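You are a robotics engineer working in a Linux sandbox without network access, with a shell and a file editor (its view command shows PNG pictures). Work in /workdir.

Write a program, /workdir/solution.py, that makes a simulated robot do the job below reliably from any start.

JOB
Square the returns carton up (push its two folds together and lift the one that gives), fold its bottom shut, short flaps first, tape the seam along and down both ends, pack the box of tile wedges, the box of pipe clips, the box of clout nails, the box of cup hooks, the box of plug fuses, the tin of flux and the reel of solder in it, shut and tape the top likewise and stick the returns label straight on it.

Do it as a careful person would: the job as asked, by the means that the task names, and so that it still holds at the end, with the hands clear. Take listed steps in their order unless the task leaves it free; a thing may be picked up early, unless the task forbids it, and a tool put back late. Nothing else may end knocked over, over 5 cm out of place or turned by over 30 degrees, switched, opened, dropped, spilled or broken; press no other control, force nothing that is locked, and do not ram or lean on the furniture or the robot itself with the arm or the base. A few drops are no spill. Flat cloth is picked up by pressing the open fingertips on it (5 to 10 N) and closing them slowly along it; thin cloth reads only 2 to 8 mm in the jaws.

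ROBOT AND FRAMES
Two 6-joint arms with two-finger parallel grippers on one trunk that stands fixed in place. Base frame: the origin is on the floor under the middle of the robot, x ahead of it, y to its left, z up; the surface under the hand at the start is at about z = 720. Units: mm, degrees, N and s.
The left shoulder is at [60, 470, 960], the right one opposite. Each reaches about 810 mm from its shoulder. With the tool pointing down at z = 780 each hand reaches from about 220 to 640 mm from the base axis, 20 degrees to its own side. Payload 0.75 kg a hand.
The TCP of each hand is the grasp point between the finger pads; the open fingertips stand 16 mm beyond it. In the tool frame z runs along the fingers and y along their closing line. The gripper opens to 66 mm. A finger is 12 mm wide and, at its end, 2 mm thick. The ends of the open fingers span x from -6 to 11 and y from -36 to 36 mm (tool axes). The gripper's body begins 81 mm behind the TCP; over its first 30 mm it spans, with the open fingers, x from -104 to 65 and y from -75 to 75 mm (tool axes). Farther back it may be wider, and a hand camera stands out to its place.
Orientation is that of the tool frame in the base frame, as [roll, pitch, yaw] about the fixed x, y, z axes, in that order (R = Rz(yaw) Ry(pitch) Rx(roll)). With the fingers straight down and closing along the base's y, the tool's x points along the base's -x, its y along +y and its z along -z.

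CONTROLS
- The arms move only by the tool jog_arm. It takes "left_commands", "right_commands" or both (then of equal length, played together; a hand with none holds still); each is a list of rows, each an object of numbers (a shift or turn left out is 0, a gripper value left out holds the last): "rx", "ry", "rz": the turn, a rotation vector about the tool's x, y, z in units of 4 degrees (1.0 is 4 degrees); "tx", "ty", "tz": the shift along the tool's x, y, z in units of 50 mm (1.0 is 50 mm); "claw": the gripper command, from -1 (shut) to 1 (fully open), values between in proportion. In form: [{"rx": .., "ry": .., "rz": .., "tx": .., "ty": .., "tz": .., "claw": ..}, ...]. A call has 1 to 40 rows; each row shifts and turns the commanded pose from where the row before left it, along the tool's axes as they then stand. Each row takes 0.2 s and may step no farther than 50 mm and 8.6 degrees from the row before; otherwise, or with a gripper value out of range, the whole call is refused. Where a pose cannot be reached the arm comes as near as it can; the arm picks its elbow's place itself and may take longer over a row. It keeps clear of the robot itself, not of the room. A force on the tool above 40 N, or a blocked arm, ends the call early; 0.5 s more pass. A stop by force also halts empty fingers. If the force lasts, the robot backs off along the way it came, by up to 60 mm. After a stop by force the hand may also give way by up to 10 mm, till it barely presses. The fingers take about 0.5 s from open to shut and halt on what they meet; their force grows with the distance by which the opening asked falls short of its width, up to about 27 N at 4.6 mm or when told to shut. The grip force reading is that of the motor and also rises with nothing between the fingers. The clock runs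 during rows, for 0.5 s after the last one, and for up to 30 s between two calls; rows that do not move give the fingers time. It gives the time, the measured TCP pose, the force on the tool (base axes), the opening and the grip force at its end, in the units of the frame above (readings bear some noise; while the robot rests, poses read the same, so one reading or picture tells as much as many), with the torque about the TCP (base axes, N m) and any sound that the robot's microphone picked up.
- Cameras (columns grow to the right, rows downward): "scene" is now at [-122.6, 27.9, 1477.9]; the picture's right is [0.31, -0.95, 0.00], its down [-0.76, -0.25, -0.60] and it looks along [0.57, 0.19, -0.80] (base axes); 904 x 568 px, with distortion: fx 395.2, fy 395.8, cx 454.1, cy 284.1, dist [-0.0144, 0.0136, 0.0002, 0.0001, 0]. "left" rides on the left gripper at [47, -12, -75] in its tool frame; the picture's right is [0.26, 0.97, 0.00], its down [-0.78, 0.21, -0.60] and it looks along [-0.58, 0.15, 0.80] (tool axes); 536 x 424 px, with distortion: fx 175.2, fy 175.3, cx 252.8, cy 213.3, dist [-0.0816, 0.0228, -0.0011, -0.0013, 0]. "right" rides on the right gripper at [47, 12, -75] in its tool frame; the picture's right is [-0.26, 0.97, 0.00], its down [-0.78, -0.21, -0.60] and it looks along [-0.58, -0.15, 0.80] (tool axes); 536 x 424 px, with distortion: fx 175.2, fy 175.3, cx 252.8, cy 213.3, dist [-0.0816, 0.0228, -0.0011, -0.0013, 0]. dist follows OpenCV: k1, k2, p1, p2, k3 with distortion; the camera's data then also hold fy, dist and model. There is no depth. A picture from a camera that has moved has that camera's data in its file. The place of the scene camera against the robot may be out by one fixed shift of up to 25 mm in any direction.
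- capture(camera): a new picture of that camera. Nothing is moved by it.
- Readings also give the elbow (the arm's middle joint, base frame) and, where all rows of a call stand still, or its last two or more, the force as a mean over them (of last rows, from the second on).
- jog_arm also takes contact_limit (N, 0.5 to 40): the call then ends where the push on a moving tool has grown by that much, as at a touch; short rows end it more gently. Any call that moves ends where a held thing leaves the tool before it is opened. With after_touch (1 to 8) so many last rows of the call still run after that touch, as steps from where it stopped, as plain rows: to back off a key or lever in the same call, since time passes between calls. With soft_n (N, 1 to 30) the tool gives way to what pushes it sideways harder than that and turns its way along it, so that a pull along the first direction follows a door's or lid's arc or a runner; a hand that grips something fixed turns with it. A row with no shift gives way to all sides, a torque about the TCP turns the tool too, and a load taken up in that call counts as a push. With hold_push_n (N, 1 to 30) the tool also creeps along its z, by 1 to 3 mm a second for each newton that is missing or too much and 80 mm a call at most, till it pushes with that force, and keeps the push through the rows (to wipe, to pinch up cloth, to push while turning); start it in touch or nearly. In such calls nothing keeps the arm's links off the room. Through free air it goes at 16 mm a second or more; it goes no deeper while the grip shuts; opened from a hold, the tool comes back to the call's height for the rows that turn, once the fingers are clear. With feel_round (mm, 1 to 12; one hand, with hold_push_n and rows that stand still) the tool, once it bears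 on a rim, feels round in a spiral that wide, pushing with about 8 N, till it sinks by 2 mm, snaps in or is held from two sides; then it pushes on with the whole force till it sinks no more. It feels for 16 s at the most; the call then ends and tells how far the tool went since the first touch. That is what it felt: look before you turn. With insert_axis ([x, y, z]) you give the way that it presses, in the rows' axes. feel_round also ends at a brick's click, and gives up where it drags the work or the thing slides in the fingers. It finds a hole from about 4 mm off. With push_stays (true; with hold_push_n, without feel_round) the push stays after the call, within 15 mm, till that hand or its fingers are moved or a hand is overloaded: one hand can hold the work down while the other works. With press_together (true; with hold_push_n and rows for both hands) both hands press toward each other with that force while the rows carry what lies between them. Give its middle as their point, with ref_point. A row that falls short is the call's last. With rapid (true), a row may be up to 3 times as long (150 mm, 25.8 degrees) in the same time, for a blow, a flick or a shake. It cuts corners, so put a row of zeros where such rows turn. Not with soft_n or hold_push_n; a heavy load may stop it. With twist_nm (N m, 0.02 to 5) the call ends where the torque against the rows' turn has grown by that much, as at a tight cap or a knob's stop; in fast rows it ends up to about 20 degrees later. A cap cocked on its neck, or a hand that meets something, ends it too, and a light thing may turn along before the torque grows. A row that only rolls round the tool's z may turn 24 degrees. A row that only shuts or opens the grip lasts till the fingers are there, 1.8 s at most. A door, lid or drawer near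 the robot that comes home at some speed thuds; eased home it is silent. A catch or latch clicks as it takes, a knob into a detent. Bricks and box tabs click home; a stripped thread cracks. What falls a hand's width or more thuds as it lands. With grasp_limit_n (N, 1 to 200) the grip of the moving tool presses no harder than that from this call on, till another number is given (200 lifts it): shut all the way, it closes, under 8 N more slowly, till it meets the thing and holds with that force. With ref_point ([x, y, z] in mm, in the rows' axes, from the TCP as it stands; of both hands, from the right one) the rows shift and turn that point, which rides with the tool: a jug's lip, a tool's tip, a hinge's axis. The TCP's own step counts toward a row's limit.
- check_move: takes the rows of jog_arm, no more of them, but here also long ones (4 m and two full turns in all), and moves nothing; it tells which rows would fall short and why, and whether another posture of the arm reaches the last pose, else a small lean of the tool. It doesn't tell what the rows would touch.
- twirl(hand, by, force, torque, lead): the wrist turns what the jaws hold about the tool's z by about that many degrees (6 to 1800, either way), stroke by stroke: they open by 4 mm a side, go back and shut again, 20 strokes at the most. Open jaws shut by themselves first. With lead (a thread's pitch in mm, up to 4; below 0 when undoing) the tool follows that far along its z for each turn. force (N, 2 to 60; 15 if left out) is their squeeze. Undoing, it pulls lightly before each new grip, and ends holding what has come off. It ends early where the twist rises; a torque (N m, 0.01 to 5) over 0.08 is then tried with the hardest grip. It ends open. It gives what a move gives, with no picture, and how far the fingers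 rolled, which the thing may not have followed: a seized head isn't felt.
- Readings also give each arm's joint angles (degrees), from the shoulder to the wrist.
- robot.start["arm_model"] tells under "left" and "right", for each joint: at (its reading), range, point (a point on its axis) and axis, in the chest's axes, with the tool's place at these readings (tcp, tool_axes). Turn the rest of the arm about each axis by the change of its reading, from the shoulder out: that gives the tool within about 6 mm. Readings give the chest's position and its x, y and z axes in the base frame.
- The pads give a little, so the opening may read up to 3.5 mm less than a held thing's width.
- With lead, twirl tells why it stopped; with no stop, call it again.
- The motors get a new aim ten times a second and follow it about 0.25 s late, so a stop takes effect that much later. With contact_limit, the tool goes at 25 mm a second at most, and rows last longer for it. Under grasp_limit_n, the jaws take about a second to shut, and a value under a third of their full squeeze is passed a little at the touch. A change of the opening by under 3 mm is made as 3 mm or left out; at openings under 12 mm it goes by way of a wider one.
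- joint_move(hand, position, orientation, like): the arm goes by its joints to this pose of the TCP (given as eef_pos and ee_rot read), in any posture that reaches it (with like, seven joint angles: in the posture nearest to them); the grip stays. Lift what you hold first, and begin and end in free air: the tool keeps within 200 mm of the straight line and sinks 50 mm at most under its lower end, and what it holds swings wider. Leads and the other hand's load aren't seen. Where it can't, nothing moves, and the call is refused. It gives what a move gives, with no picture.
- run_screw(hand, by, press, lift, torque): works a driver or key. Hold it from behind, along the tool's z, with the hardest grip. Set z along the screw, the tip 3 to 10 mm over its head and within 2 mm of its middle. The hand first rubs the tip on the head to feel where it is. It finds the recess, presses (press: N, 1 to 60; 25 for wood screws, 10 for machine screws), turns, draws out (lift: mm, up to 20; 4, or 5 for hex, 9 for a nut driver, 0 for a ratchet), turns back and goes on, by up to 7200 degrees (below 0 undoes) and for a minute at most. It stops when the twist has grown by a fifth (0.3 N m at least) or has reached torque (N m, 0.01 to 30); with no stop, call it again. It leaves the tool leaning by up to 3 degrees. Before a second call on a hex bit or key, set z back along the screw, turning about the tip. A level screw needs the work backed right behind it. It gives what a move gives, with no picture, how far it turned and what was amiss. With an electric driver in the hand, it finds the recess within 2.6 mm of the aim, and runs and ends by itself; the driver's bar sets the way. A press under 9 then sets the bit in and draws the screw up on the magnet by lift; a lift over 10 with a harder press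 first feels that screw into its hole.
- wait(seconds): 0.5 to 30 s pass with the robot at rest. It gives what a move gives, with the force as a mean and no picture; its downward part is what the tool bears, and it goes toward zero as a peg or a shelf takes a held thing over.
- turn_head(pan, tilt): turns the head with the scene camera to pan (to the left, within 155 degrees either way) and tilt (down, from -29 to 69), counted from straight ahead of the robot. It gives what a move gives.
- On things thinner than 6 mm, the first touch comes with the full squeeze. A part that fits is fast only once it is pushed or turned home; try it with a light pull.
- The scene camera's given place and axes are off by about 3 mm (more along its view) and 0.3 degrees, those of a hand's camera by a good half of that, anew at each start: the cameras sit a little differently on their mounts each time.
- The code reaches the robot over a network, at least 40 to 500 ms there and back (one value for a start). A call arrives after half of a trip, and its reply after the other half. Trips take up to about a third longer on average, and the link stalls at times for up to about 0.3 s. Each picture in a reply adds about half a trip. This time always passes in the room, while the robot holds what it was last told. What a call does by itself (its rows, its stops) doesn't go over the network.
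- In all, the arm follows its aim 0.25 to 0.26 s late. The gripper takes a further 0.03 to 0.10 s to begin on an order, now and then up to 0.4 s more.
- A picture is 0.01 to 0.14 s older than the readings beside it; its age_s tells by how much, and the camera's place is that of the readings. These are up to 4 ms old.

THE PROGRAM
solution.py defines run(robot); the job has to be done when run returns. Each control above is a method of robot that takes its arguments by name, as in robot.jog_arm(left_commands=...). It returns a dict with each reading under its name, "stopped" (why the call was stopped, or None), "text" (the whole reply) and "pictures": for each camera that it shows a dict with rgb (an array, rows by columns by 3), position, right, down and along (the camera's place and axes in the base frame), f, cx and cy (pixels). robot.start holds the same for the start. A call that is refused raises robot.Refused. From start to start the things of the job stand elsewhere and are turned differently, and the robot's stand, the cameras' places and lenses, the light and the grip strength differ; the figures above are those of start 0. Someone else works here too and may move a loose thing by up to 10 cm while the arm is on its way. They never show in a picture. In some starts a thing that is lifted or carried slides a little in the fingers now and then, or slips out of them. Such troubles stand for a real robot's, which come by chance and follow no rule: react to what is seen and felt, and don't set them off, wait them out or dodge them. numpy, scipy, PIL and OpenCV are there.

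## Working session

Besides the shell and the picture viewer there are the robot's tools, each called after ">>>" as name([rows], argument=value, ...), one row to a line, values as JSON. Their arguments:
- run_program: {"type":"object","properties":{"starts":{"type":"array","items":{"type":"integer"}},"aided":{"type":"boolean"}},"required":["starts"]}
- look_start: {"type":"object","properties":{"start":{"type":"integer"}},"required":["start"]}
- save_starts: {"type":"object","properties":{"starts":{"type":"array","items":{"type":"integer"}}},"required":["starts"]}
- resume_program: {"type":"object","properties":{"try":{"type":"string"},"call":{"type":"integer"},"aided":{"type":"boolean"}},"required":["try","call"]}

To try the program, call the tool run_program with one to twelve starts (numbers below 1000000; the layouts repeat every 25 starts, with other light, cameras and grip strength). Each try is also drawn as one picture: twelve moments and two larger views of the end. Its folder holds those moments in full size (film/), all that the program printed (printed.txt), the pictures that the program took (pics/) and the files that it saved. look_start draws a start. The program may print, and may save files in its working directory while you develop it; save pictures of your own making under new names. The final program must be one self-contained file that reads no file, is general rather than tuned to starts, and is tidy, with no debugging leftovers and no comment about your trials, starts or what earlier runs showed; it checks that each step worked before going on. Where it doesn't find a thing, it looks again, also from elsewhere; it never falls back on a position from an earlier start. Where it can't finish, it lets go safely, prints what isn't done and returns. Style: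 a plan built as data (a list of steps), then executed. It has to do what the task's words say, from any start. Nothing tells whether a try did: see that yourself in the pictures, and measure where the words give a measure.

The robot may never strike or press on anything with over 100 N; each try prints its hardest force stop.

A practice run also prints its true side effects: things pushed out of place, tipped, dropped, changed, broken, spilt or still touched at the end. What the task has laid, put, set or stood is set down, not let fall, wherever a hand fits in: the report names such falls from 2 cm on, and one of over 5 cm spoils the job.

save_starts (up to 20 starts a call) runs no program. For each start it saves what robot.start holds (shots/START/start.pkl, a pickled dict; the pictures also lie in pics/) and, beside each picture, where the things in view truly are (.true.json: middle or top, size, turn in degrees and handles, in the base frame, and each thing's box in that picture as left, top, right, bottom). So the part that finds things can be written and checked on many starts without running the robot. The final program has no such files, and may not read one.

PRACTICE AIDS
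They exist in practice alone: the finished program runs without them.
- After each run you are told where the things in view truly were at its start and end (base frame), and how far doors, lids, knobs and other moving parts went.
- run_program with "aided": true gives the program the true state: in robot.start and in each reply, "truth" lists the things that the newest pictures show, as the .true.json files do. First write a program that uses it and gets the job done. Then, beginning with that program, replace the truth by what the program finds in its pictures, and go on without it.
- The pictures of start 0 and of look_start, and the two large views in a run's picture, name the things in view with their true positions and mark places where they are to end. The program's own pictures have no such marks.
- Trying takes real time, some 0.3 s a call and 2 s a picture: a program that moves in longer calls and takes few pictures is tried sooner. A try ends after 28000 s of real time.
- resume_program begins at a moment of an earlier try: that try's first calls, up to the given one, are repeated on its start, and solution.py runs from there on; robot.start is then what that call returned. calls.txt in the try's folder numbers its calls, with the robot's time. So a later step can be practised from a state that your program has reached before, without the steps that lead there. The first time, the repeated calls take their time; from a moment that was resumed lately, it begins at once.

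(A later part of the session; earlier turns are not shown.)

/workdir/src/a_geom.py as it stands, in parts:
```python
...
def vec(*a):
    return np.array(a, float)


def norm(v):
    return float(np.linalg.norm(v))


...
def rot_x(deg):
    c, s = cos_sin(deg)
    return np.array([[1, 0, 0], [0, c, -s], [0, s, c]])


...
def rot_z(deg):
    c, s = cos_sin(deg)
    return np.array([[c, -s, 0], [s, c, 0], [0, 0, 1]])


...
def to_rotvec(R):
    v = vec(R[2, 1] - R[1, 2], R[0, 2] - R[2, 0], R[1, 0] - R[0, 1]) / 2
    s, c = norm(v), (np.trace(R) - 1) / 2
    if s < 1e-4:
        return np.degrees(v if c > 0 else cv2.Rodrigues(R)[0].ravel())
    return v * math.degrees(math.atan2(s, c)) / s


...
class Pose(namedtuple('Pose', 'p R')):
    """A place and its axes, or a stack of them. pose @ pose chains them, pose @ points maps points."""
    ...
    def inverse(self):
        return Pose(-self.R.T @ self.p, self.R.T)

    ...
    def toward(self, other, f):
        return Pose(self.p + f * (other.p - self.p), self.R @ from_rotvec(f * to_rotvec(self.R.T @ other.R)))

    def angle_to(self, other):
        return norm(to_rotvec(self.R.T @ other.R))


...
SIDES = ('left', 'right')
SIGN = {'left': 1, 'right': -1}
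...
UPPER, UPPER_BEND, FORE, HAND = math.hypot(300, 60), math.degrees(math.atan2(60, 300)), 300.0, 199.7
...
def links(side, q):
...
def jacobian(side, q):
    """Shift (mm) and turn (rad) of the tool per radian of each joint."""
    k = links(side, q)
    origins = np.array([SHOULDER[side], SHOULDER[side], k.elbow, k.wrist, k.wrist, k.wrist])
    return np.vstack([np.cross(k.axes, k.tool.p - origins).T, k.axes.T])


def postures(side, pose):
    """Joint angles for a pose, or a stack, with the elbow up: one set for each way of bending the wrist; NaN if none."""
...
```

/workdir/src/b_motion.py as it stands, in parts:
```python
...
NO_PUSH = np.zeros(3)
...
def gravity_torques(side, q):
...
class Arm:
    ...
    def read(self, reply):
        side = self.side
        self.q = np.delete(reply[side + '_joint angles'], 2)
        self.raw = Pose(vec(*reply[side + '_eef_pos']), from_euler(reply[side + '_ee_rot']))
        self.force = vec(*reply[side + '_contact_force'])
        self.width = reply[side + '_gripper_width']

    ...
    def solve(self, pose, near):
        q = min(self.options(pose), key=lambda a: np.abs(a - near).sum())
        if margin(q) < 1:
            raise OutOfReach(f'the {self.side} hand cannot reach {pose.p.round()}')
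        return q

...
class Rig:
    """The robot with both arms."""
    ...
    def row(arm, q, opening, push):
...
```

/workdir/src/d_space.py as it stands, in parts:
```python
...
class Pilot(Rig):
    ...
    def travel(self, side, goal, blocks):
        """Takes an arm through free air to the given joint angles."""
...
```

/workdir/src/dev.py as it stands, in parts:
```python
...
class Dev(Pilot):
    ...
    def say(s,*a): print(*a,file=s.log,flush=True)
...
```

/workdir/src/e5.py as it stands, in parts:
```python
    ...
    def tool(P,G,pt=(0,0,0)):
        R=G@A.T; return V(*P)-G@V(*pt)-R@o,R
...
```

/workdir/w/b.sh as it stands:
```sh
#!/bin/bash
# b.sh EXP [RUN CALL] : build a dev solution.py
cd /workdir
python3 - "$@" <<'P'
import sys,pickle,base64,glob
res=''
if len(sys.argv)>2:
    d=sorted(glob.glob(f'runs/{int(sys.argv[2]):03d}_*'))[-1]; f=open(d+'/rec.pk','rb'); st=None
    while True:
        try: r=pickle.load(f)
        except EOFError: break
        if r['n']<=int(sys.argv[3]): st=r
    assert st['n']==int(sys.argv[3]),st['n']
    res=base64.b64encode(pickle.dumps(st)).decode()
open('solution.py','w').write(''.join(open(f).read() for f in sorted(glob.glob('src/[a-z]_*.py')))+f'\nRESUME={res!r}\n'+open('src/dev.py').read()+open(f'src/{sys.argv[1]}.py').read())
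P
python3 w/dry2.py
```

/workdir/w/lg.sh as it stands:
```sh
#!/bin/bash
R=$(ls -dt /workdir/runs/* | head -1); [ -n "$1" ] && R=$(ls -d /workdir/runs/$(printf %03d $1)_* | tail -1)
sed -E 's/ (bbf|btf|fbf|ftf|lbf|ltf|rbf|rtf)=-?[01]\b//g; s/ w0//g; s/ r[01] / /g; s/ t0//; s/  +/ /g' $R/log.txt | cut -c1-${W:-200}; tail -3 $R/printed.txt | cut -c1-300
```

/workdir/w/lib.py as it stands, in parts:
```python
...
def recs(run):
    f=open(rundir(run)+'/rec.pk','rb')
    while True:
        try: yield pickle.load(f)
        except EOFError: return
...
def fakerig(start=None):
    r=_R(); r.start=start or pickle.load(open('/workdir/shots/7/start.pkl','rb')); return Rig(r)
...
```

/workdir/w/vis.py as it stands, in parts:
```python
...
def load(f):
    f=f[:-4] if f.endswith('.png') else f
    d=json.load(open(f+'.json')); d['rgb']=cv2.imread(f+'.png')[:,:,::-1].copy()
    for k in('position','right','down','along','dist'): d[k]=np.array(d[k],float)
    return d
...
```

```bash
cd /workdir; cat > w/t1.py <<'E'
exec(open('/workdir/w/lib.py').read())
for run in('runs/050_start19','runs/050_start0'):
  for r in recs(run):
    if 8<r['n']<14:
        a=r['arms']['left']; raw=Pose(*a['raw'][1]); m=links('left',a['q']).tool
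        print(r['n'],a['q'],a['aim'],(m.p-raw.p),round(m.angle_to(raw),2),r['last'].get('chest position'))
        if r['n']==11: print(r['last']['text'][:900])
for s in range(25):
    st=pickle.load(open(f'shots/{s}/start.pkl','rb')); g=fakerig(st)
    print(s,st['chest position'],*[(np.round(links(h,a.q).tool.p-a.raw.p,1),round(links(h,a.q).tool.angle_to(a.raw),2)) for h,a in g.arms.items()])
E
python3 w/t1.py; grep '^cal' runs/050_start0/log.txt
```

```text
9 [ 55.   24.6 119.9  74.2 -65.2 -44.6] [ 55.  25. 120.  75. -65. -45.] [ 0.38  0.1  -0.17] 0.06 [-0.1, -0.1, 960.0]
10 [ 55.   24.6 119.9  74.2 -65.2 -44.6] [ 55.  25. 120.  75. -65. -45.] [ 0.38  0.1  -0.17] 0.06 [-0.1, -0.1, 960.0]
11 [ 38.8   1.5 126.2 124.5  -0.1  16.1] [ 38.8   1.5 126.2 124.5  -0.1  16.1] [ 0.58 -0.35  0.69] 0.13 [-0.1, -0.1, 960.0]
t: 24.6
left_eef_pos: [420.5, 180.4, 951.9]
left_ee_rot: [-140.7, -37.5, -92.0]
left_contact_force: [3.1, -1.8, -0.4]
left_torque: [0.14, 0.01, 0.08]
left_gripper_width: 66.0
left_grasp_force: 0.0
left_joint angles: [38.8, 1.5, 0.0, 126.2, 124.5, -0.1, 16.1]
left_elbow: [113.1, 427.9, 1258.0]
left hand out of reach, approached as far as the arm can: row 21 (row 21: the arm can't take that pose from this posture; short by 11.0 mm and 6.0 degrees)
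right_eef_pos: [310.6, -468.0, 1053.1]
right_ee_rot: [178.9, 0.5, 180.0]
right_contact_force: [1.2, 1.1, -0.3]
right_torque: [0.0, -0.01, -0.01]
right_gripper_width: 66.0
right_grasp_force: 0.0
right_joint angles: [-0.3, -20.8, 0.0, 112.5, 1.1, 87.9, -0.4]
right_elbow: [8.9, -470.1, 1261.9]
left joints allow a turn about the tool's z of: [360.0, -210.0]
chest position: [-0.1, -0.1, 960.0]
chest axes: [[1.0, 0.0, 0.0], [0.0, 1.0, 0.0], [0.0, 0.0, 
12 [ 38.8   1.5 126.2 124.5  -0.1  16.1] [ 38.8   1.5 126.2 124.5  -0.1  16.1] [ 0.58 -0.35  0.69] 0.13 [-0.1, -0.1, 960.0]
9 [ 55.1  23.8 120.   74.7 -64.8 -45.4] [ 55.  25. 120.  75. -65. -45.] [ 0.34 -0.35 -0.27] 0.05 [0.0, -0.0, 960.2]
10 [ 55.1  23.8 120.   74.7 -64.8 -45.4] [ 55.  25. 120.  75. -65. -45.] [ 0.34 -0.35 -0.27] 0.05 [0.0, -0.0, 960.2]
11 [ 30.  -10.9 130.  160.4  35.3  39.9] [ 30. -10. 130. 160.  35.  40.] [0.17 0.08 0.46] 0.15 [0.0, -0.0, 960.2]
t: 24.1
left_eef_pos: [438.5, 206.6, 1135.3]
left_ee_rot: [78.7, -66.7, 59.1]
left_contact_force: [2.6, -1.1, -0.4]
left_torque: [0.04, 0.06, 0.01]
left_gripper_width: 66.0
left_grasp_force: 0.0
left_joint angles: [30.0, -10.9, 0.0, 130.0, 160.4, 35.3, 39.9]
left_elbow: [61.9, 469.1, 1266.0]
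right_eef_pos: [310.1, -472.5, 1053.0]
right_ee_rot: [178.9, 0.2, -180.0]
right_contact_force: [1.8, 0.0, 0.3]
right_torque: [-0.01, -0.02, 0.0]
right_gripper_width: 66.0
right_grasp_force: 0.1
right_joint angles: [-1.4, -20.7, 0.0, 112.4, 1.1, 88.2, -1.4]
right_elbow: [10.0, -469.1, 1262.1]
left joints allow a turn about the tool's z of: [210.0, -130.0]
chest position: [0.0, -0.0, 960.2]
chest axes: [[1.0, 0.0, 0.0], [0.0, 1.0, 0.0], [0.0, 0.0, 1.0]]
head pan, tilt: [-5.1, 52.0]
12 [ 30.  -10.9 130.  160.4  35.3  39.9] [ 30. -10. 130. 160.  35.  40.] [0.17 0.08 0.46] 0.15 [0.0, -0.0, 960.2]
13 [ 35.1  39.3  54.3 165.  -84.8 149.9] [ 35.  40.  55. 165. -85. 150.] [ 0.42 -0.36  0.35] 0.1 [0.0, -0.0, 960.2]
0 [0.0, -0.0, 960.2] (array([ 0.2, -0.7,  0.4]), 0.08) (array([-0.1,  0.3,  0. ]), 0.1)
1 [-0.1, 0.0, 960.0] (array([ 0. , -0.6,  0.2]), 0.13) (array([0.6, 0.3, 0.1]), 0.05)
2 [-0.1, 0.0, 960.1] (array([-0. , -0.2, -0.1]), 0.16) (array([-0.3,  0.4,  0.3]), 0.12)
3 [0.1, -0.1, 960.1] (array([ 0.5, -0.2, -0. ]), 0.06) (array([ 0.5,  0.3, -0.3]), 0.13)
4 [0.1, -0.0, 959.9] (array([ 0.5, -0.4,  0.1]), 0.12) (array([ 0.3,  0.2, -0.4]), 0.11)
5 [-0.0, -0.2, 960.1] (array([ 0.2, -0. , -0.3]), 0.07) (array([0.3, 0.3, 0.1]), 0.05)
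6 [-0.0, 0.0, 960.1] (array([ 0.7,  0.2, -0.4]), 0.08) (array([ 0.1,  0.4, -0.7]), 0.1)
7 [0.2, 0.0, 959.9] (array([ 0.3, -0.1,  0.3]), 0.09) (array([ 0. ,  0.5, -0.6]), 0.1)
8 [0.1, 0.1, 959.9] (array([ 0.5, -0.2, -0.2]), 0.08) (array([ 0.2,  0.3, -0.2]), 0.09)
9 [0.0, -0.1, 960.0] (array([ 0.1,  0.1, -0.1]), 0.11) (array([-0. ,  0.5, -0.2]), 0.1)
10 [0.1, 0.1, 960.1] (array([ 0.2, -0.7, -0.1]), 0.12) (array([-0.3,  0.3,  0. ]), 0.13)
11 [0.1, 0.0, 959.9] (array([ 0.3,  0.1, -0.1]), 0.11) (array([ 0.3,  0. , -0.3]), 0.13)
12 [0.0, -0.0, 960.0] (array([ 0.3, -0.1, -0.1]), 0.14) (array([0.6, 0. , 0.1]), 0.07)
13 [-0.1, -0.1, 960.0] (array([ 0. , -0.4, -0.6]), 0.13) (array([-0.2,  0.5,  0.2]), 0.12)
14 [0.0, 0.0, 960.0] (array([ 0.4, -0.4, -0.1]), 0.1) (array([-0.2,  0.7, -0.1]), 0.1)
15 [-0.0, -0.1, 960.1] (array([-0. , -0.3,  0.1]), 0.08) (array([0.6, 0.2, 0.5]), 0.13)
16 [0.1, 0.1, 960.0] (array([0.4, 0.2, 0.2]), 0.1) (array([0. , 0.8, 0.2]), 0.16)
17 [-0.1, -0.1, 959.9] (array([ 0.6, -0.2,  0.2]), 0.14) (array([0.1, 0.4, 0.4]), 0.1)
18 [0.0, 0.0, 960.0] (array([ 0.2, -0.3, -0.2]), 0.12) (array([-0.1,  0.6, -0.2]), 0.1)
19 [-0.1, -0.1, 960.0] (array([ 0.4, -0.1, -0.1]), 0.09) (array([ 0.2,  0.5, -0.4]), 0.11)
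20 [0.1, -0.1, 960.0] (array([ 0.4, -0.1, -0.3]), 0.05) (array([ 0.3,  0.2, -0. ]), 0.06)
21 [0.1, -0.1, 959.9] (array([ 0.3, -0.4, -0.4]), 0.15) (array([ 0.1,  0.2, -0.3]), 0.04)
22 [-0.1, 0.1, 960.0] (array([ 0.4, -0.5, -0.2]), 0.1) (array([-0.1,  0.2, -0.5]), 0.14)
23 [-0.1, -0.0, 959.9] (array([ 0.3, -0.4,  0.2]), 0.14) (array([ 0.2,  0.4, -0.4]), 0.02)
24 [-0.1, 0.1, 960.1] (array([ 0.6, -0.3,  0.4]), 0.1) (array([0.1, 0.4, 0.2]), 0.1)
cal 13384 292 33 [-0.3  0.3 -0.5  1.2  0.2 -0.7] [-0.4  0.3 -0.6] [ 1.5 -0.7 -3.  -0.1  0.2  0.1] [-0.   0.2 -0.1 -1.   0.9 -2.2] [ 0.3 -0.3  0.8] [ 1.4 -0.2 -3.7 -0.1  0.   0. ] [  4.7   8.6 -12.5] [-0.2  0.1  0.3  0.1  0.1  0.2]
```

```bash
cd /workdir; cat > src/e35.py <<'E'
import copy
def experiment(b):
    low=[]; rng=np.random.default_rng(1); first=True
    for q0 in(vec(40,2,126,118,-14,5),vec(30,10,100,-20,14,60)):
        b.travel('left',q0,low); s=-np.sign(q0[4])
        for dq4 in(0,4,8):
          for step in(4,7):
            out=[]
            for land in(-3,-2,-1,-.6,-.3,-.15,0,.15,.3,.6,1,2,3):
                arm=copy.copy(b.left); arm.command=lambda q,d,p:q
                qs=[q0+vec(-1.2*k,-1.5*k,.5*k,dq4*k,0,3*k) for k in range(1,7)]
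                for k,q in enumerate(qs): q[4]=s*(land+step*(k-2)) if k else s*(land-step*2-14)/2
                rows=[Rig.row(arm,q,None,NO_PUSH) for q in qs]
                r=b.robot.check_move(left_commands=rows)
                if first: b.say(r.keys(),r['text']); first=False
                t=r['text']; bad='short by' in t or "can't" in t
                out.append(f'{land}:'+('X'+t[t.find('row'):][3:5] if bad else '.'))
                if bad and rng.random()<.1: b.say(t[:400])
            b.say(dq4,step,*out)
E
w/b.sh e35
```

```text
dry ok
```

>>> run_program(starts=[19])

```text
start 19: the program ran to its end; ended at 57 s after 158 calls; force stops 0; side effects: none; picture: runs/051_start19/film.png
truly, at the start (base frame, mm): box of tile wedges middle [490.0, 272.0, 738.0], turned 170.0 degrees; returns carton inside top [230.0, -54.0, 808.0], turned -73.0 degrees; box of pipe clips middle [220.0, 203.0, 737.0], turned -92.0 degrees; box of clout nails middle [400.0, 255.0, 736.0], turned -85.0 degrees; box of cup hooks middle [316.0, 245.0, 734.0], turned 49.0 degrees; box of plug fuses middle [342.0, 160.0, 731.0], turned 13.0 degrees; tin of flux middle [307.0, 339.0, 737.0], turned 105.0 degrees; reel of solder middle [560.0, 60.0, 734.0], turned -144.0 degrees; returns label middle [583.0, -363.0, 795.0], turned -87.0 degrees; returns carton front top flap middle [363.0, -14.0, 722.0], turned to 0.0 degrees (shut 90.0, open 0.0); returns carton back top flap middle [412.0, -177.0, 732.0], turned to 0.0 degrees (shut 90.0, open 0.0); returns carton back wall middle [322.0, -204.0, 732.0], turned to 178.0 degrees (shut 90.0, open 0.0); returns carton left top flap middle [349.0, 18.0, 729.0], turned to 0.0 degrees (shut 90.0, open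 0.0); returns carton left wall middle [263.0, -8.0, 729.0], turned to 2.0 degrees (shut 90.0, open 0.0); returns carton front bottom flap middle [183.0, -69.0, 722.0], turned to 0.0 degrees (shut 90.0, open 0.0); returns carton back bottom flap middle [232.0, -231.0, 732.0], turned to 0.0 degrees (shut 90.0, open 0.0)
truly, at the end (base frame, mm): box of tile wedges middle [490.0, 272.0, 738.0], turned 170.0 degrees; returns carton inside top [230.0, -54.0, 808.0], turned -73.0 degrees; box of pipe clips middle [220.0, 203.0, 737.0], turned -92.0 degrees; box of clout nails middle [400.0, 255.0, 736.0], turned -85.0 degrees; box of cup hooks middle [316.0, 245.0, 734.0], turned 49.0 degrees; box of plug fuses middle [342.0, 160.0, 731.0], turned 13.0 degrees; tin of flux middle [307.0, 339.0, 737.0], turned 105.0 degrees; reel of solder middle [560.0, 60.0, 734.0], turned -144.0 degrees; returns label middle [583.0, -363.0, 795.0], turned -87.0 degrees; returns carton front top flap middle [363.0, -14.0, 722.0], turned to 0.0 degrees (shut 90.0, open 0.0); returns carton back top flap middle [412.0, -177.0, 732.0], turned to 0.0 degrees (shut 90.0, open 0.0); returns carton back wall middle [322.0, -204.0, 732.0], turned to 178.0 degrees (shut 90.0, open 0.0); returns carton left top flap middle [349.0, 18.0, 729.0], turned to 0.0 degrees (shut 90.0, open 0.0); returns carton left wall middle [263.0, -8.0, 729.0], turned to 2.0 degrees (shut 90.0, open 0.0); returns carton front bottom flap middle [183.0, -69.0, 722.0], turned to 0.0 degrees (shut 90.0, open 0.0); returns carton back bottom flap middle [232.0, -231.0, 732.0], turned to 0.0 degrees (shut 90.0, open 0.0)
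truly, parts that move: returns carton front top flap turns from 90 (shut) to 0 (open) degrees: 0 at the start, 0 to 0 on the way, 0 at the end; returns carton back top flap turns from 90 (shut) to 0 (open) degrees: 0 at the start, 0 to 0 on the way, 0 at the end; returns carton back wall turns from 90 (shut) to 0 (open) degrees: 178 at the start, 178 to 178 on the way, 178 at the end; returns carton left top flap turns from 90 (shut) to 0 (open) degrees: 0 at the start, 0 to 0 on the way, 0 at the end; returns carton left wall turns from 90 (shut) to 0 (open) degrees: 2 at the start, 2 to 2 on the way, 2 at the end; returns carton front bottom flap turns from 90 (shut) to 0 (open) degrees: 0 at the start, 0 to 0 on the way, 0 at the end; returns carton back bottom flap turns from 90 (shut) to 0 (open) degrees: 0 at the start, 0 to 0 on the way, 0 at the end
```

```bash
cd /workdir; W=600 w/lg.sh
```

```text
1 L 430,216,944 e 1,0,8 F 3,-2,-1 w66
dict_keys(['stopped', 'text', 'every row is in reach', 'pictures']) every row is in reach
0 4 -3:. -2:. -1:. -0.6:. -0.3:. -0.15:. 0:. 0.15:. 0.3:. 0.6:. 1:. 2:. 3:.
0 7 -3:. -2:. -1:. -0.6:. -0.3:. -0.15:. 0:. 0.15:. 0.3:. 0.6:. 1:. 2:. 3:.
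4 4 -3:. -2:. -1:. -0.6:. -0.3:. -0.15:. 0:. 0.15:. 0.3:. 0.6:. 1:. 2:. 3:X 3
left hand would fall short: row 5 (row 5: joint 4 at its end (1 is at the shoulder); short by 27.0 mm and 9.0 degrees; another posture of the arm reaches the last pose)
4 7 -3:X 5 -2:X 5 -1:X 5 -0.6:X 5 -0.3:X 5 -0.15:X 5 0:X 5 0.15:X 5 0.3:X 5 0.6:X 4 1:X 4 2:X 4 3:X 4
8 4 -3:X 6 -2:X 6 -1:X 6 -0.6:X 6 -0.3:X 6 -0.15:X 6 0:X 6 0.15:X 6 0.3:X 6 0.6:X 5 1:X 5 2:X 5 3:X 5
left hand would fall short: row 6 (row 6: joint 4 at its end (1 is at the shoulder); short by 36.0 mm and 9.0 degrees; another posture of the arm reaches the last pose)
left hand would fall short: row 5, 6 (row 5: joint 4 at its end (1 is at the shoulder); short by 19.0 mm and 5.0 degrees; another posture of the arm reaches the last pose)
8 7 -3:X 6 -2:X 6 -1:X 6 -0.6:X 6 -0.3:X 6 -0.15:X 6 0:X 6 0.15:X 6 0.3:X 6 0.6:X 6 1:X 5 2:X 5 3:X 5
2 L 556,204,1044 e 3,0,11 F -3,3,-1 w66
0 4 -3:. -2:. -1:. -0.6:. -0.3:. -0.15:. 0:. 0.15:. 0.3:. 0.6:. 1:. 2:. 3:.
0 7 -3:. -2:. -1:. -0.6:. -0.3:. -0.15:. 0:. 0.15:. 0.3:. 0.6:. 1:. 2:. 3:.
4 4 -3:. -2:X 5 -1:. -0.6:X 5 -0.3:X 4 -0.15:X 4 0:X 4 0.15:X 4 0.3:X 4 0.6:X 4 1:X 4 2:X 4 3:X 4
left hand would fall short: row 5 (row 5: the arm can't take that pose from this posture; short by 24.0 mm and 6.0 degrees; another posture of the arm reaches the last pose)
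left hand would fall short: row 5 (row 5: the arm can't take that pose from this posture; short by 32.0 mm and 8.0 degrees; another posture of the arm reaches the last pose)
4 7 -3:X 5 -2:X 5 -1:X 5 -0.6:X 5 -0.3:X 5 -0.15:X 5 0:X 5 0.15:X 5 0.3:X 5 0.6:X 5 1:X 5 2:X 4 3:X 4
8 4 -3:. -2:. -1:. -0.6:. -0.3:. -0.15:. 0:. 0.15:. 0.3:. 0.6:. 1:. 2:. 3:.
8 7 -3:. -2:. -1:. -0.6:. -0.3:. -0.15:. 0:. 0.15:. 0.3:. 0.6:. 1:. 2:. 3:.
```

```bash
cd /workdir; cat > src/e35.py <<'E'
import copy
def rows_for(arm,poses):
    out=[]; sent=arm.sent
    for P in poses:
        n=math.ceil(max(sent.angle_to(P)/8,norm(sent.p-P.p)/45)); s0=sent
        for k in range(1,n+1):
            Q=s0.toward(P,k/n); d=sent.inverse()@Q; sent=Q
            out.append(dict(zip(('tx','ty','tz','rx','ry','rz'),[*(d.p/50).tolist(),*(to_rotvec(d.R)/4).tolist()])))
    return out
def experiment(b):
    low=[]
    for q0 in(vec(40,2,126,118,-14,5),vec(30,10,100,-20,14,60)):
        b.travel('left',q0,low); s=-np.sign(q0[4])
        for step,ph,mv in((1,0,0),(3,0,0),(3,.5,0),(6,0,0),(6,.5,0),(3,0,1),(6,.5,1)):
            out=[]
            for miss in(-2,-1,-.6,-.4,-.2,-.1,0,.1,.2,.4,.6,1,2):
                P=[]
                for a in(np.arange(-12,12,step)+ph*step):
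                    q=q0+mv*(a+14)*vec(-.3,-.3,.1,0,0,.5); q[4]=s*a; T=links('left',q); R=T.tool.R@rot_z(-(-SIGN['left'])*q[5])@rot_x(miss)@rot_z(-SIGN['left']*q[5]); P.append(Pose(T.wrist+R[:,2]*HAND,R))
                t=b.robot.check_move(left_commands=rows_for(b.left,P))['text']
                out.append(f'{miss}:'+('J' if 'at its end' in t else 'X' if 'short' in t else '.'))
            b.say(step,ph,mv,*out)
E
w/b.sh e35
```

```text
dry ok
```

>>> run_program(starts=[19])

```text
start 19: the program ran to its end; ended at 66 s after 184 calls; force stops 0; side effects: none; picture: runs/052_start19/film.png
truly, at the start (base frame, mm): box of tile wedges middle [490.0, 272.0, 738.0], turned 170.0 degrees; returns carton inside top [230.0, -54.0, 808.0], turned -73.0 degrees; box of pipe clips middle [220.0, 203.0, 737.0], turned -92.0 degrees; box of clout nails middle [400.0, 255.0, 736.0], turned -85.0 degrees; box of cup hooks middle [316.0, 245.0, 734.0], turned 49.0 degrees; box of plug fuses middle [342.0, 160.0, 731.0], turned 13.0 degrees; tin of flux middle [307.0, 339.0, 737.0], turned 105.0 degrees; reel of solder middle [560.0, 60.0, 734.0], turned -144.0 degrees; returns label middle [583.0, -363.0, 795.0], turned -87.0 degrees; returns carton front top flap middle [363.0, -14.0, 722.0], turned to 0.0 degrees (shut 90.0, open 0.0); returns carton back top flap middle [412.0, -177.0, 732.0], turned to 0.0 degrees (shut 90.0, open 0.0); returns carton back wall middle [322.0, -204.0, 732.0], turned to 178.0 degrees (shut 90.0, open 0.0); returns carton left top flap middle [349.0, 18.0, 729.0], turned to 0.0 degrees (shut 90.0, open 0.0); returns carton left wall middle [263.0, -8.0, 729.0], turned to 2.0 degrees (shut 90.0, open 0.0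); returns carton front bottom flap middle [183.0, -69.0, 722.0], turned to 0.0 degrees (shut 90.0, open 0.0); returns carton back bottom flap middle [232.0, -231.0, 732.0], turned to 0.0 degrees (shut 90.0, open 0.0)
truly, at the end (base frame, mm): box of tile wedges middle [490.0, 272.0, 738.0], turned 170.0 degrees; returns carton inside top [230.0, -54.0, 808.0], turned -73.0 degrees; box of pipe clips middle [220.0, 203.0, 737.0], turned -92.0 degrees; box of clout nails middle [400.0, 255.0, 736.0], turned -85.0 degrees; box of cup hooks middle [316.0, 245.0, 734.0], turned 49.0 degrees; box of plug fuses middle [342.0, 160.0, 731.0], turned 13.0 degrees; tin of flux middle [307.0, 339.0, 737.0], turned 105.0 degrees; reel of solder middle [560.0, 60.0, 734.0], turned -144.0 degrees; returns label middle [583.0, -363.0, 795.0], turned -87.0 degrees; returns carton front top flap middle [363.0, -14.0, 722.0], turned to 0.0 degrees (shut 90.0, open 0.0); returns carton back top flap middle [412.0, -177.0, 732.0], turned to 0.0 degrees (shut 90.0, open 0.0); returns carton back wall middle [322.0, -204.0, 732.0], turned to 178.0 degrees (shut 90.0, open 0.0); returns carton left top flap middle [349.0, 18.0, 729.0], turned to 0.0 degrees (shut 90.0, open 0.0); returns carton left wall middle [263.0, -8.0, 729.0], turned to 2.0 degrees (shut 90.0, open 0.0); returns carton front bottom flap middle [183.0, -69.0, 722.0], turned to 0.0 degrees (shut 90.0, open 0.0); returns carton back bottom flap middle [232.0, -231.0, 732.0], turned to 0.0 degrees (shut 90.0, open 0.0)
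truly, parts that move: returns carton front top flap turns from 90 (shut) to 0 (open) degrees: 0 at the start, 0 to 0 on the way, 0 at the end; returns carton back top flap turns from 90 (shut) to 0 (open) degrees: 0 at the start, 0 to 0 on the way, 0 at the end; returns carton back wall turns from 90 (shut) to 0 (open) degrees: 178 at the start, 178 to 178 on the way, 178 at the end; returns carton left top flap turns from 90 (shut) to 0 (open) degrees: 0 at the start, 0 to 0 on the way, 0 at the end; returns carton left wall turns from 90 (shut) to 0 (open) degrees: 2 at the start, 2 to 2 on the way, 2 at the end; returns carton front bottom flap turns from 90 (shut) to 0 (open) degrees: 0 at the start, 0 to 0 on the way, 0 at the end; returns carton back bottom flap turns from 90 (shut) to 0 (open) degrees: 0 at the start, 0 to 0 on the way, 0 at the end
```

```bash
cd /workdir; W=600 w/lg.sh
```

```text
1 L 429,216,942 e 1,0,6 F 3,-2,-2 w66
1 0 0 -2:. -1:. -0.6:. -0.4:. -0.2:. -0.1:. 0:. 0.1:. 0.2:. 0.4:. 0.6:. 1:. 2:.
3 0 0 -2:J -1:. -0.6:. -0.4:. -0.2:. -0.1:. 0:. 0.1:X 0.2:. 0.4:X 0.6:X 1:X 2:X
3 0.5 0 -2:J -1:X -0.6:. -0.4:. -0.2:. -0.1:. 0:. 0.1:. 0.2:. 0.4:X 0.6:X 1:X 2:X
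6 0 0 -2:J -1:J -0.6:. -0.4:. -0.2:. -0.1:. 0:. 0.1:. 0.2:. 0.4:X 0.6:X 1:X 2:X
6 0.5 0 -2:J -1:X -0.6:. -0.4:. -0.2:. -0.1:. 0:. 0.1:. 0.2:. 0.4:X 0.6:X 1:X 2:X
3 0 1 -2:J -1:. -0.6:. -0.4:. -0.2:. -0.1:. 0:. 0.1:X 0.2:X 0.4:X 0.6:X 1:X 2:X
6 0.5 1 -2:J -1:X -0.6:. -0.4:. -0.2:. -0.1:. 0:. 0.1:. 0.2:. 0.4:. 0.6:X 1:X 2:X
2 L 555,205,1044 e 2,0,10 F -4,3,-1 w66
1 0 0 -2:. -1:X -0.6:. -0.4:. -0.2:. -0.1:. 0:. 0.1:. 0.2:. 0.4:. 0.6:X 1:. 2:.
3 0 0 -2:X -1:X -0.6:X -0.4:. -0.2:X -0.1:. 0:. 0.1:. 0.2:. 0.4:. 0.6:. 1:X 2:X
3 0.5 0 -2:X -1:X -0.6:X -0.4:. -0.2:. -0.1:. 0:. 0.1:. 0.2:. 0.4:. 0.6:. 1:X 2:X
6 0 0 -2:X -1:X -0.6:. -0.4:. -0.2:. -0.1:. 0:. 0.1:. 0.2:. 0.4:. 0.6:X 1:X 2:X
6 0.5 0 -2:X -1:X -0.6:X -0.4:. -0.2:. -0.1:. 0:. 0.1:. 0.2:. 0.4:. 0.6:X 1:X 2:X
3 0 1 -2:X -1:X -0.6:X -0.4:X -0.2:. -0.1:. 0:. 0.1:. 0.2:. 0.4:. 0.6:. 1:X 2:X
6 0.5 1 -2:X -1:X -0.6:. -0.4:. -0.2:. -0.1:. 0:. 0.1:. 0.2:. 0.4:. 0.6:X 1:X 2:X
```

```bash
cd /workdir
cat > w/sag.py <<'E'
exec(open('/workdir/w/lib.py').read())
def data(run,lo=0,hi=999):
    D={s:[] for s in SIDES}; last={s:None for s in SIDES}
    for r in recs(run):
        if not lo<=r['n']<=hi: continue
        for s in SIDES:
            a=r['arms'][s]
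            if last[s] is not None and np.abs(a['aim']-last[s]).max()>5 and not a['push'].any() and a['borne']==0 and a['opening']>0:
                cmd=postures(s,Pose(*a['sent'][1])); cmd=min(cmd,key=lambda q:np.abs(q-a['aim']).sum())
                D[s].append((a['q']-cmd,gravity_torques(s,a['q']),a['drag'],a['q']))
            last[s]=a['aim']
    return D
for run in('runs/050_start0','runs/050_start19',42,44):
    for s,d in data(run).items():
        if len(d)<4: continue
        e,w,g,q=map(np.array,zip(*d)); print(run,s,len(d))
        for j in range(6):
            A=np.column_stack([w[:,j],-g[:,j],-g[:,j]*abs(w[:,j])]); x=np.linalg.solve(A.T@A+1e-2*np.eye(3),A.T@e[:,j]); print('   ',j,x,'rms %.2f'%np.std(e[:,j]-A@x),'w',w[:,j].min().round(1),w[:,j].max().round(1))
E
python3 w/sag.py
```

```text
runs/050_start0 left 22
    0 [0.   0.02 0.  ] rms 0.14 w 0.0 0.0
    1 [0.05 0.26 0.04] rms 0.29 w 2.7 9.6
    2 [-0.02  1.24 -0.29] rms 0.34 w 2.4 4.1
    3 [-0.18  0.01  0.84] rms 0.31 w -0.6 0.5
    4 [-0.31  0.24  0.49] rms 0.25 w -0.6 0.5
    5 [-0.    0.22 -0.  ] rms 0.19 w -0.0 0.0
runs/050_start0 right 17
    0 [ 0.   -0.17  0.  ] rms 0.39 w 0.0 0.0
    1 [0.05 0.43 0.04] rms 0.30 w 2.7 8.4
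    2 [ 0.05  1.08 -0.21] rms 0.20 w 2.1 4.1
    3 [-0.25 -0.34  1.7 ] rms 0.49 w -0.6 0.5
    4 [-0.55  0.21  0.75] rms 0.50 w -0.6 0.5
    5 [0.  0.1 0. ] rms 0.74 w -0.0 0.0
runs/050_start19 left 5
    0 [ 0.   -0.14  0.  ] rms 0.16 w 0.0 0.0
    1 [-0.03  0.99 -0.18] rms 0.17 w 2.7 6.0
    2 [-0.   -0.07  0.18] rms 0.11 w 2.5 3.8
    3 [ 1.87 -0.86  1.5 ] rms 3.47 w -0.3 0.3
    4 [-0.93 -0.06  1.53] rms 0.12 w -0.3 0.5
    5 [ 0.   -0.35 -0.  ] rms 3.36 w -0.0 0.0
42 left 24
    0 [0.   0.14 0.  ] rms 0.18 w 0.0 0.0
    1 [0.15 0.12 0.1 ] rms 0.26 w 2.8 9.7
    2 [ 0.07  0.22 -0.01] rms 0.88 w 1.4 4.1
    3 [ 0.95  0.22 -0.03] rms 0.25 w -0.4 0.3
    4 [0.29 0.1  0.29] rms 0.52 w -0.5 0.4
    5 [ 0.    0.03 -0.  ] rms 0.44 w -0.0 0.0
42 right 9
    0 [0.   0.05 0.  ] rms 0.27 w 0.0 0.0
    1 [0.15 0.28 0.09] rms 0.15 w 2.8 9.5
    2 [ 0.15  0.38 -0.06] rms 0.23 w -0.1 3.9
    3 [-1.02  0.21  2.21] rms 0.19 w -0.2 0.2
    4 [ 1.66  0.15 -0.63] rms 0.20 w -0.1 0.7
    5 [ 0.    0.47 -0.  ] rms 0.22 w -0.0 0.0
44 left 4
    0 [0.   0.09 0.  ] rms 0.11 w 0.0 0.0
    1 [0.18 0.24 0.1 ] rms 0.24 w 7.3 9.1
    2 [0.01 0.06 0.02] rms 0.06 w 3.3 3.6
    3 [ 0.56  0.34 -0.56] rms 0.15 w -0.5 0.2
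    4 [ 1.61  0.19 -1.25] rms 0.08 w -0.2 0.1
    5 [-0.    0.01 -0.  ] rms 0.27 w -0.0 0.0
44 right 7
    0 [0.   0.01 0.  ] rms 0.17 w 0.0 0.0
    1 [0.12 0.58 0.02] rms 0.23 w 3.6 8.7
    2 [0.03 0.18 0.13] rms 0.17 w 0.1 3.8
    3 [1.14 0.14 0.99] rms 0.45 w -0.2 0.1
    4 [0.95 0.23 0.29] rms 0.23 w -0.0 0.7
    5 [0.   0.18 0.  ] rms 0.27 w -0.0 0.0
```

```bash
cd /workdir; cat > w/sag2.py <<'E'
exec(open('/workdir/w/lib.py').read())
def data(run,lo=0,hi=999):
    D=[]; last={s:None for s in SIDES}
    for r in recs(run):
        for s in SIDES:
            a=r['arms'][s]
            if lo<=r['n']<=hi and last[s] is not None and np.abs(a['aim']-last[s]).max()>5 and not a['push'].any() and a['borne']==0 and a['opening']>0 and abs(a['q'][4])>15:
                cmd=postures(s,Pose(*a['sent'][1])); cmd=min(cmd,key=lambda q:np.abs(q-a['aim']).sum())
                tau=jacobian(s,a['q']).T@np.append(vec(*r['last'][s+'_contact_force']),1000*vec(*r['last'][s+'_torque']))/1000
                k=links(s,a['q']); hand=jacobian(s,a['q']).T@np.append(-Z,np.cross(-115*k.tool.R[:,2],-Z))/1000
                D.append((a['q']-cmd,gravity_torques(s,a['q']),a['drag'],tau,hand,s=='left'))
            last[s]=a['aim']
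    return map(np.array,zip(*D))
for run in('runs/050_start0',42):
    e,w,g,tau,hand,L=data(run); print(run,len(e))
    for j in range(5):
        A=np.column_stack([np.degrees(tau[:,j]),w[:,j]]); x=np.linalg.lstsq(A,e[:,j],rcond=None)[0]; r1=np.std(e[:,j]-A@x)
        A2=np.column_stack([-g[:,j],-g[:,j]*abs(w[:,j])]); y=np.linalg.lstsq(np.column_stack([A2,w[:,j]]),tau[:,j],rcond=None)[0]
        print('  ',j,'kp %.0f sag %.3f rms %.2f'%(1/x[0],x[1],r1),' tau~',y,'rms %.2f'%np.std(tau[:,j]-np.column_stack([A2,w[:,j]])@y))
    if run!=42:
        for j in(1,2): print(np.column_stack([L,w[:,j],g[:,j],e[:,j],tau[:,j]])[np.argsort(w[:,j]+20*g[:,j])][::2].T)
E
python3 w/sag2.py
```

```text
runs/050_start0 38
   0 kp 3232 sag 0.000 rms 0.31  tau~ [0.16 0.   0.  ] rms 0.34
   1 kp 88 sag 0.005 rms 0.52  tau~ [0.18 0.01 0.03] rms 0.38
   2 kp 312 sag -0.012 rms 0.43  tau~ [-0.33  0.31  0.05] rms 0.41
   3 kp 104 sag 0.246 rms 0.50  tau~ [ 0.03 -0.11 -0.05] rms 0.12
   4 kp 311 sag 0.191 rms 0.49  tau~ [ 0.27 -0.78  0.16] rms 0.57
[[ 1.    1.    1.    0.    1.    1.    1.    0.    1.    1.    1.    1.    1.    1.    0.    0.    1.    0.    1.  ]
 [ 2.72  2.8   2.82  2.84  4.    4.12  4.74  5.14  6.31  6.87  3.02  4.84  4.89  5.5   5.98  7.82  8.39  8.41  9.12]
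 [-1.   -1.   -1.   -1.   -1.   -1.   -1.   -1.   -1.   -1.    1.    1.    1.    1.    1.    1.    1.    1.    1.  ]
 [ 0.51  0.15  0.35  0.65  0.36  0.38  0.94  0.76  0.67  1.32 -0.46 -0.41 -0.11 -0.46 -0.92 -0.6  -0.13 -0.42 -0.06]
 [ 0.28  0.01 -0.17  0.16  0.75  0.17  0.67  0.65  0.4   0.12 -0.06 -0.16 -0.28 -0.13 -0.48 -0.57 -0.55  0.42  0.65]]
[[ 0.    1.    0.    1.    1.    1.    1.    1.    1.    1.    1.    1.    0.    0.    0.    1.    0.    0.    0.  ]
 [ 2.44  2.53  3.28  3.67  3.76  3.79  4.04  2.72  2.74  2.83  2.94  3.15  3.42  3.78  3.78  3.79  3.95  4.05  4.12]
 [-1.   -1.   -1.   -1.   -1.   -1.   -1.    1.    1.    1.    1.    1.    1.    1.    1.    1.    1.    1.    1.  ]
 [ 0.54  0.55  0.84  0.23  1.01  0.11 -0.97 -0.41 -0.51 -0.54 -0.42 -0.32 -0.73 -0.14  0.06 -0.04 -0.04 -0.04  0.26]
 [ 0.77  0.35  0.28  1.39  0.18  1.5   1.1  -0.17 -0.29 -0.96  0.09 -0.47 -0.25 -0.71 -1.43 -0.89  0.12 -0.39 -1.14]]
42 32
   0 kp 486 sag 0.000 rms 0.26  tau~ [0.12 0.   0.  ] rms 0.37
   1 kp 104 sag 0.120 rms 0.74  tau~ [ 0.52 -0.02  0.03] rms 0.55
   2 kp 122 sag 0.076 rms 0.70  tau~ [ 0.75 -0.04  0.02] rms 0.57
   3 kp -241 sag 0.468 rms 0.36  tau~ [-0.02  0.3   0.11] rms 0.10
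   4 kp -1545 sag 0.915 rms 0.49  tau~ [-0.07  0.69 -0.21] rms 0.63
```

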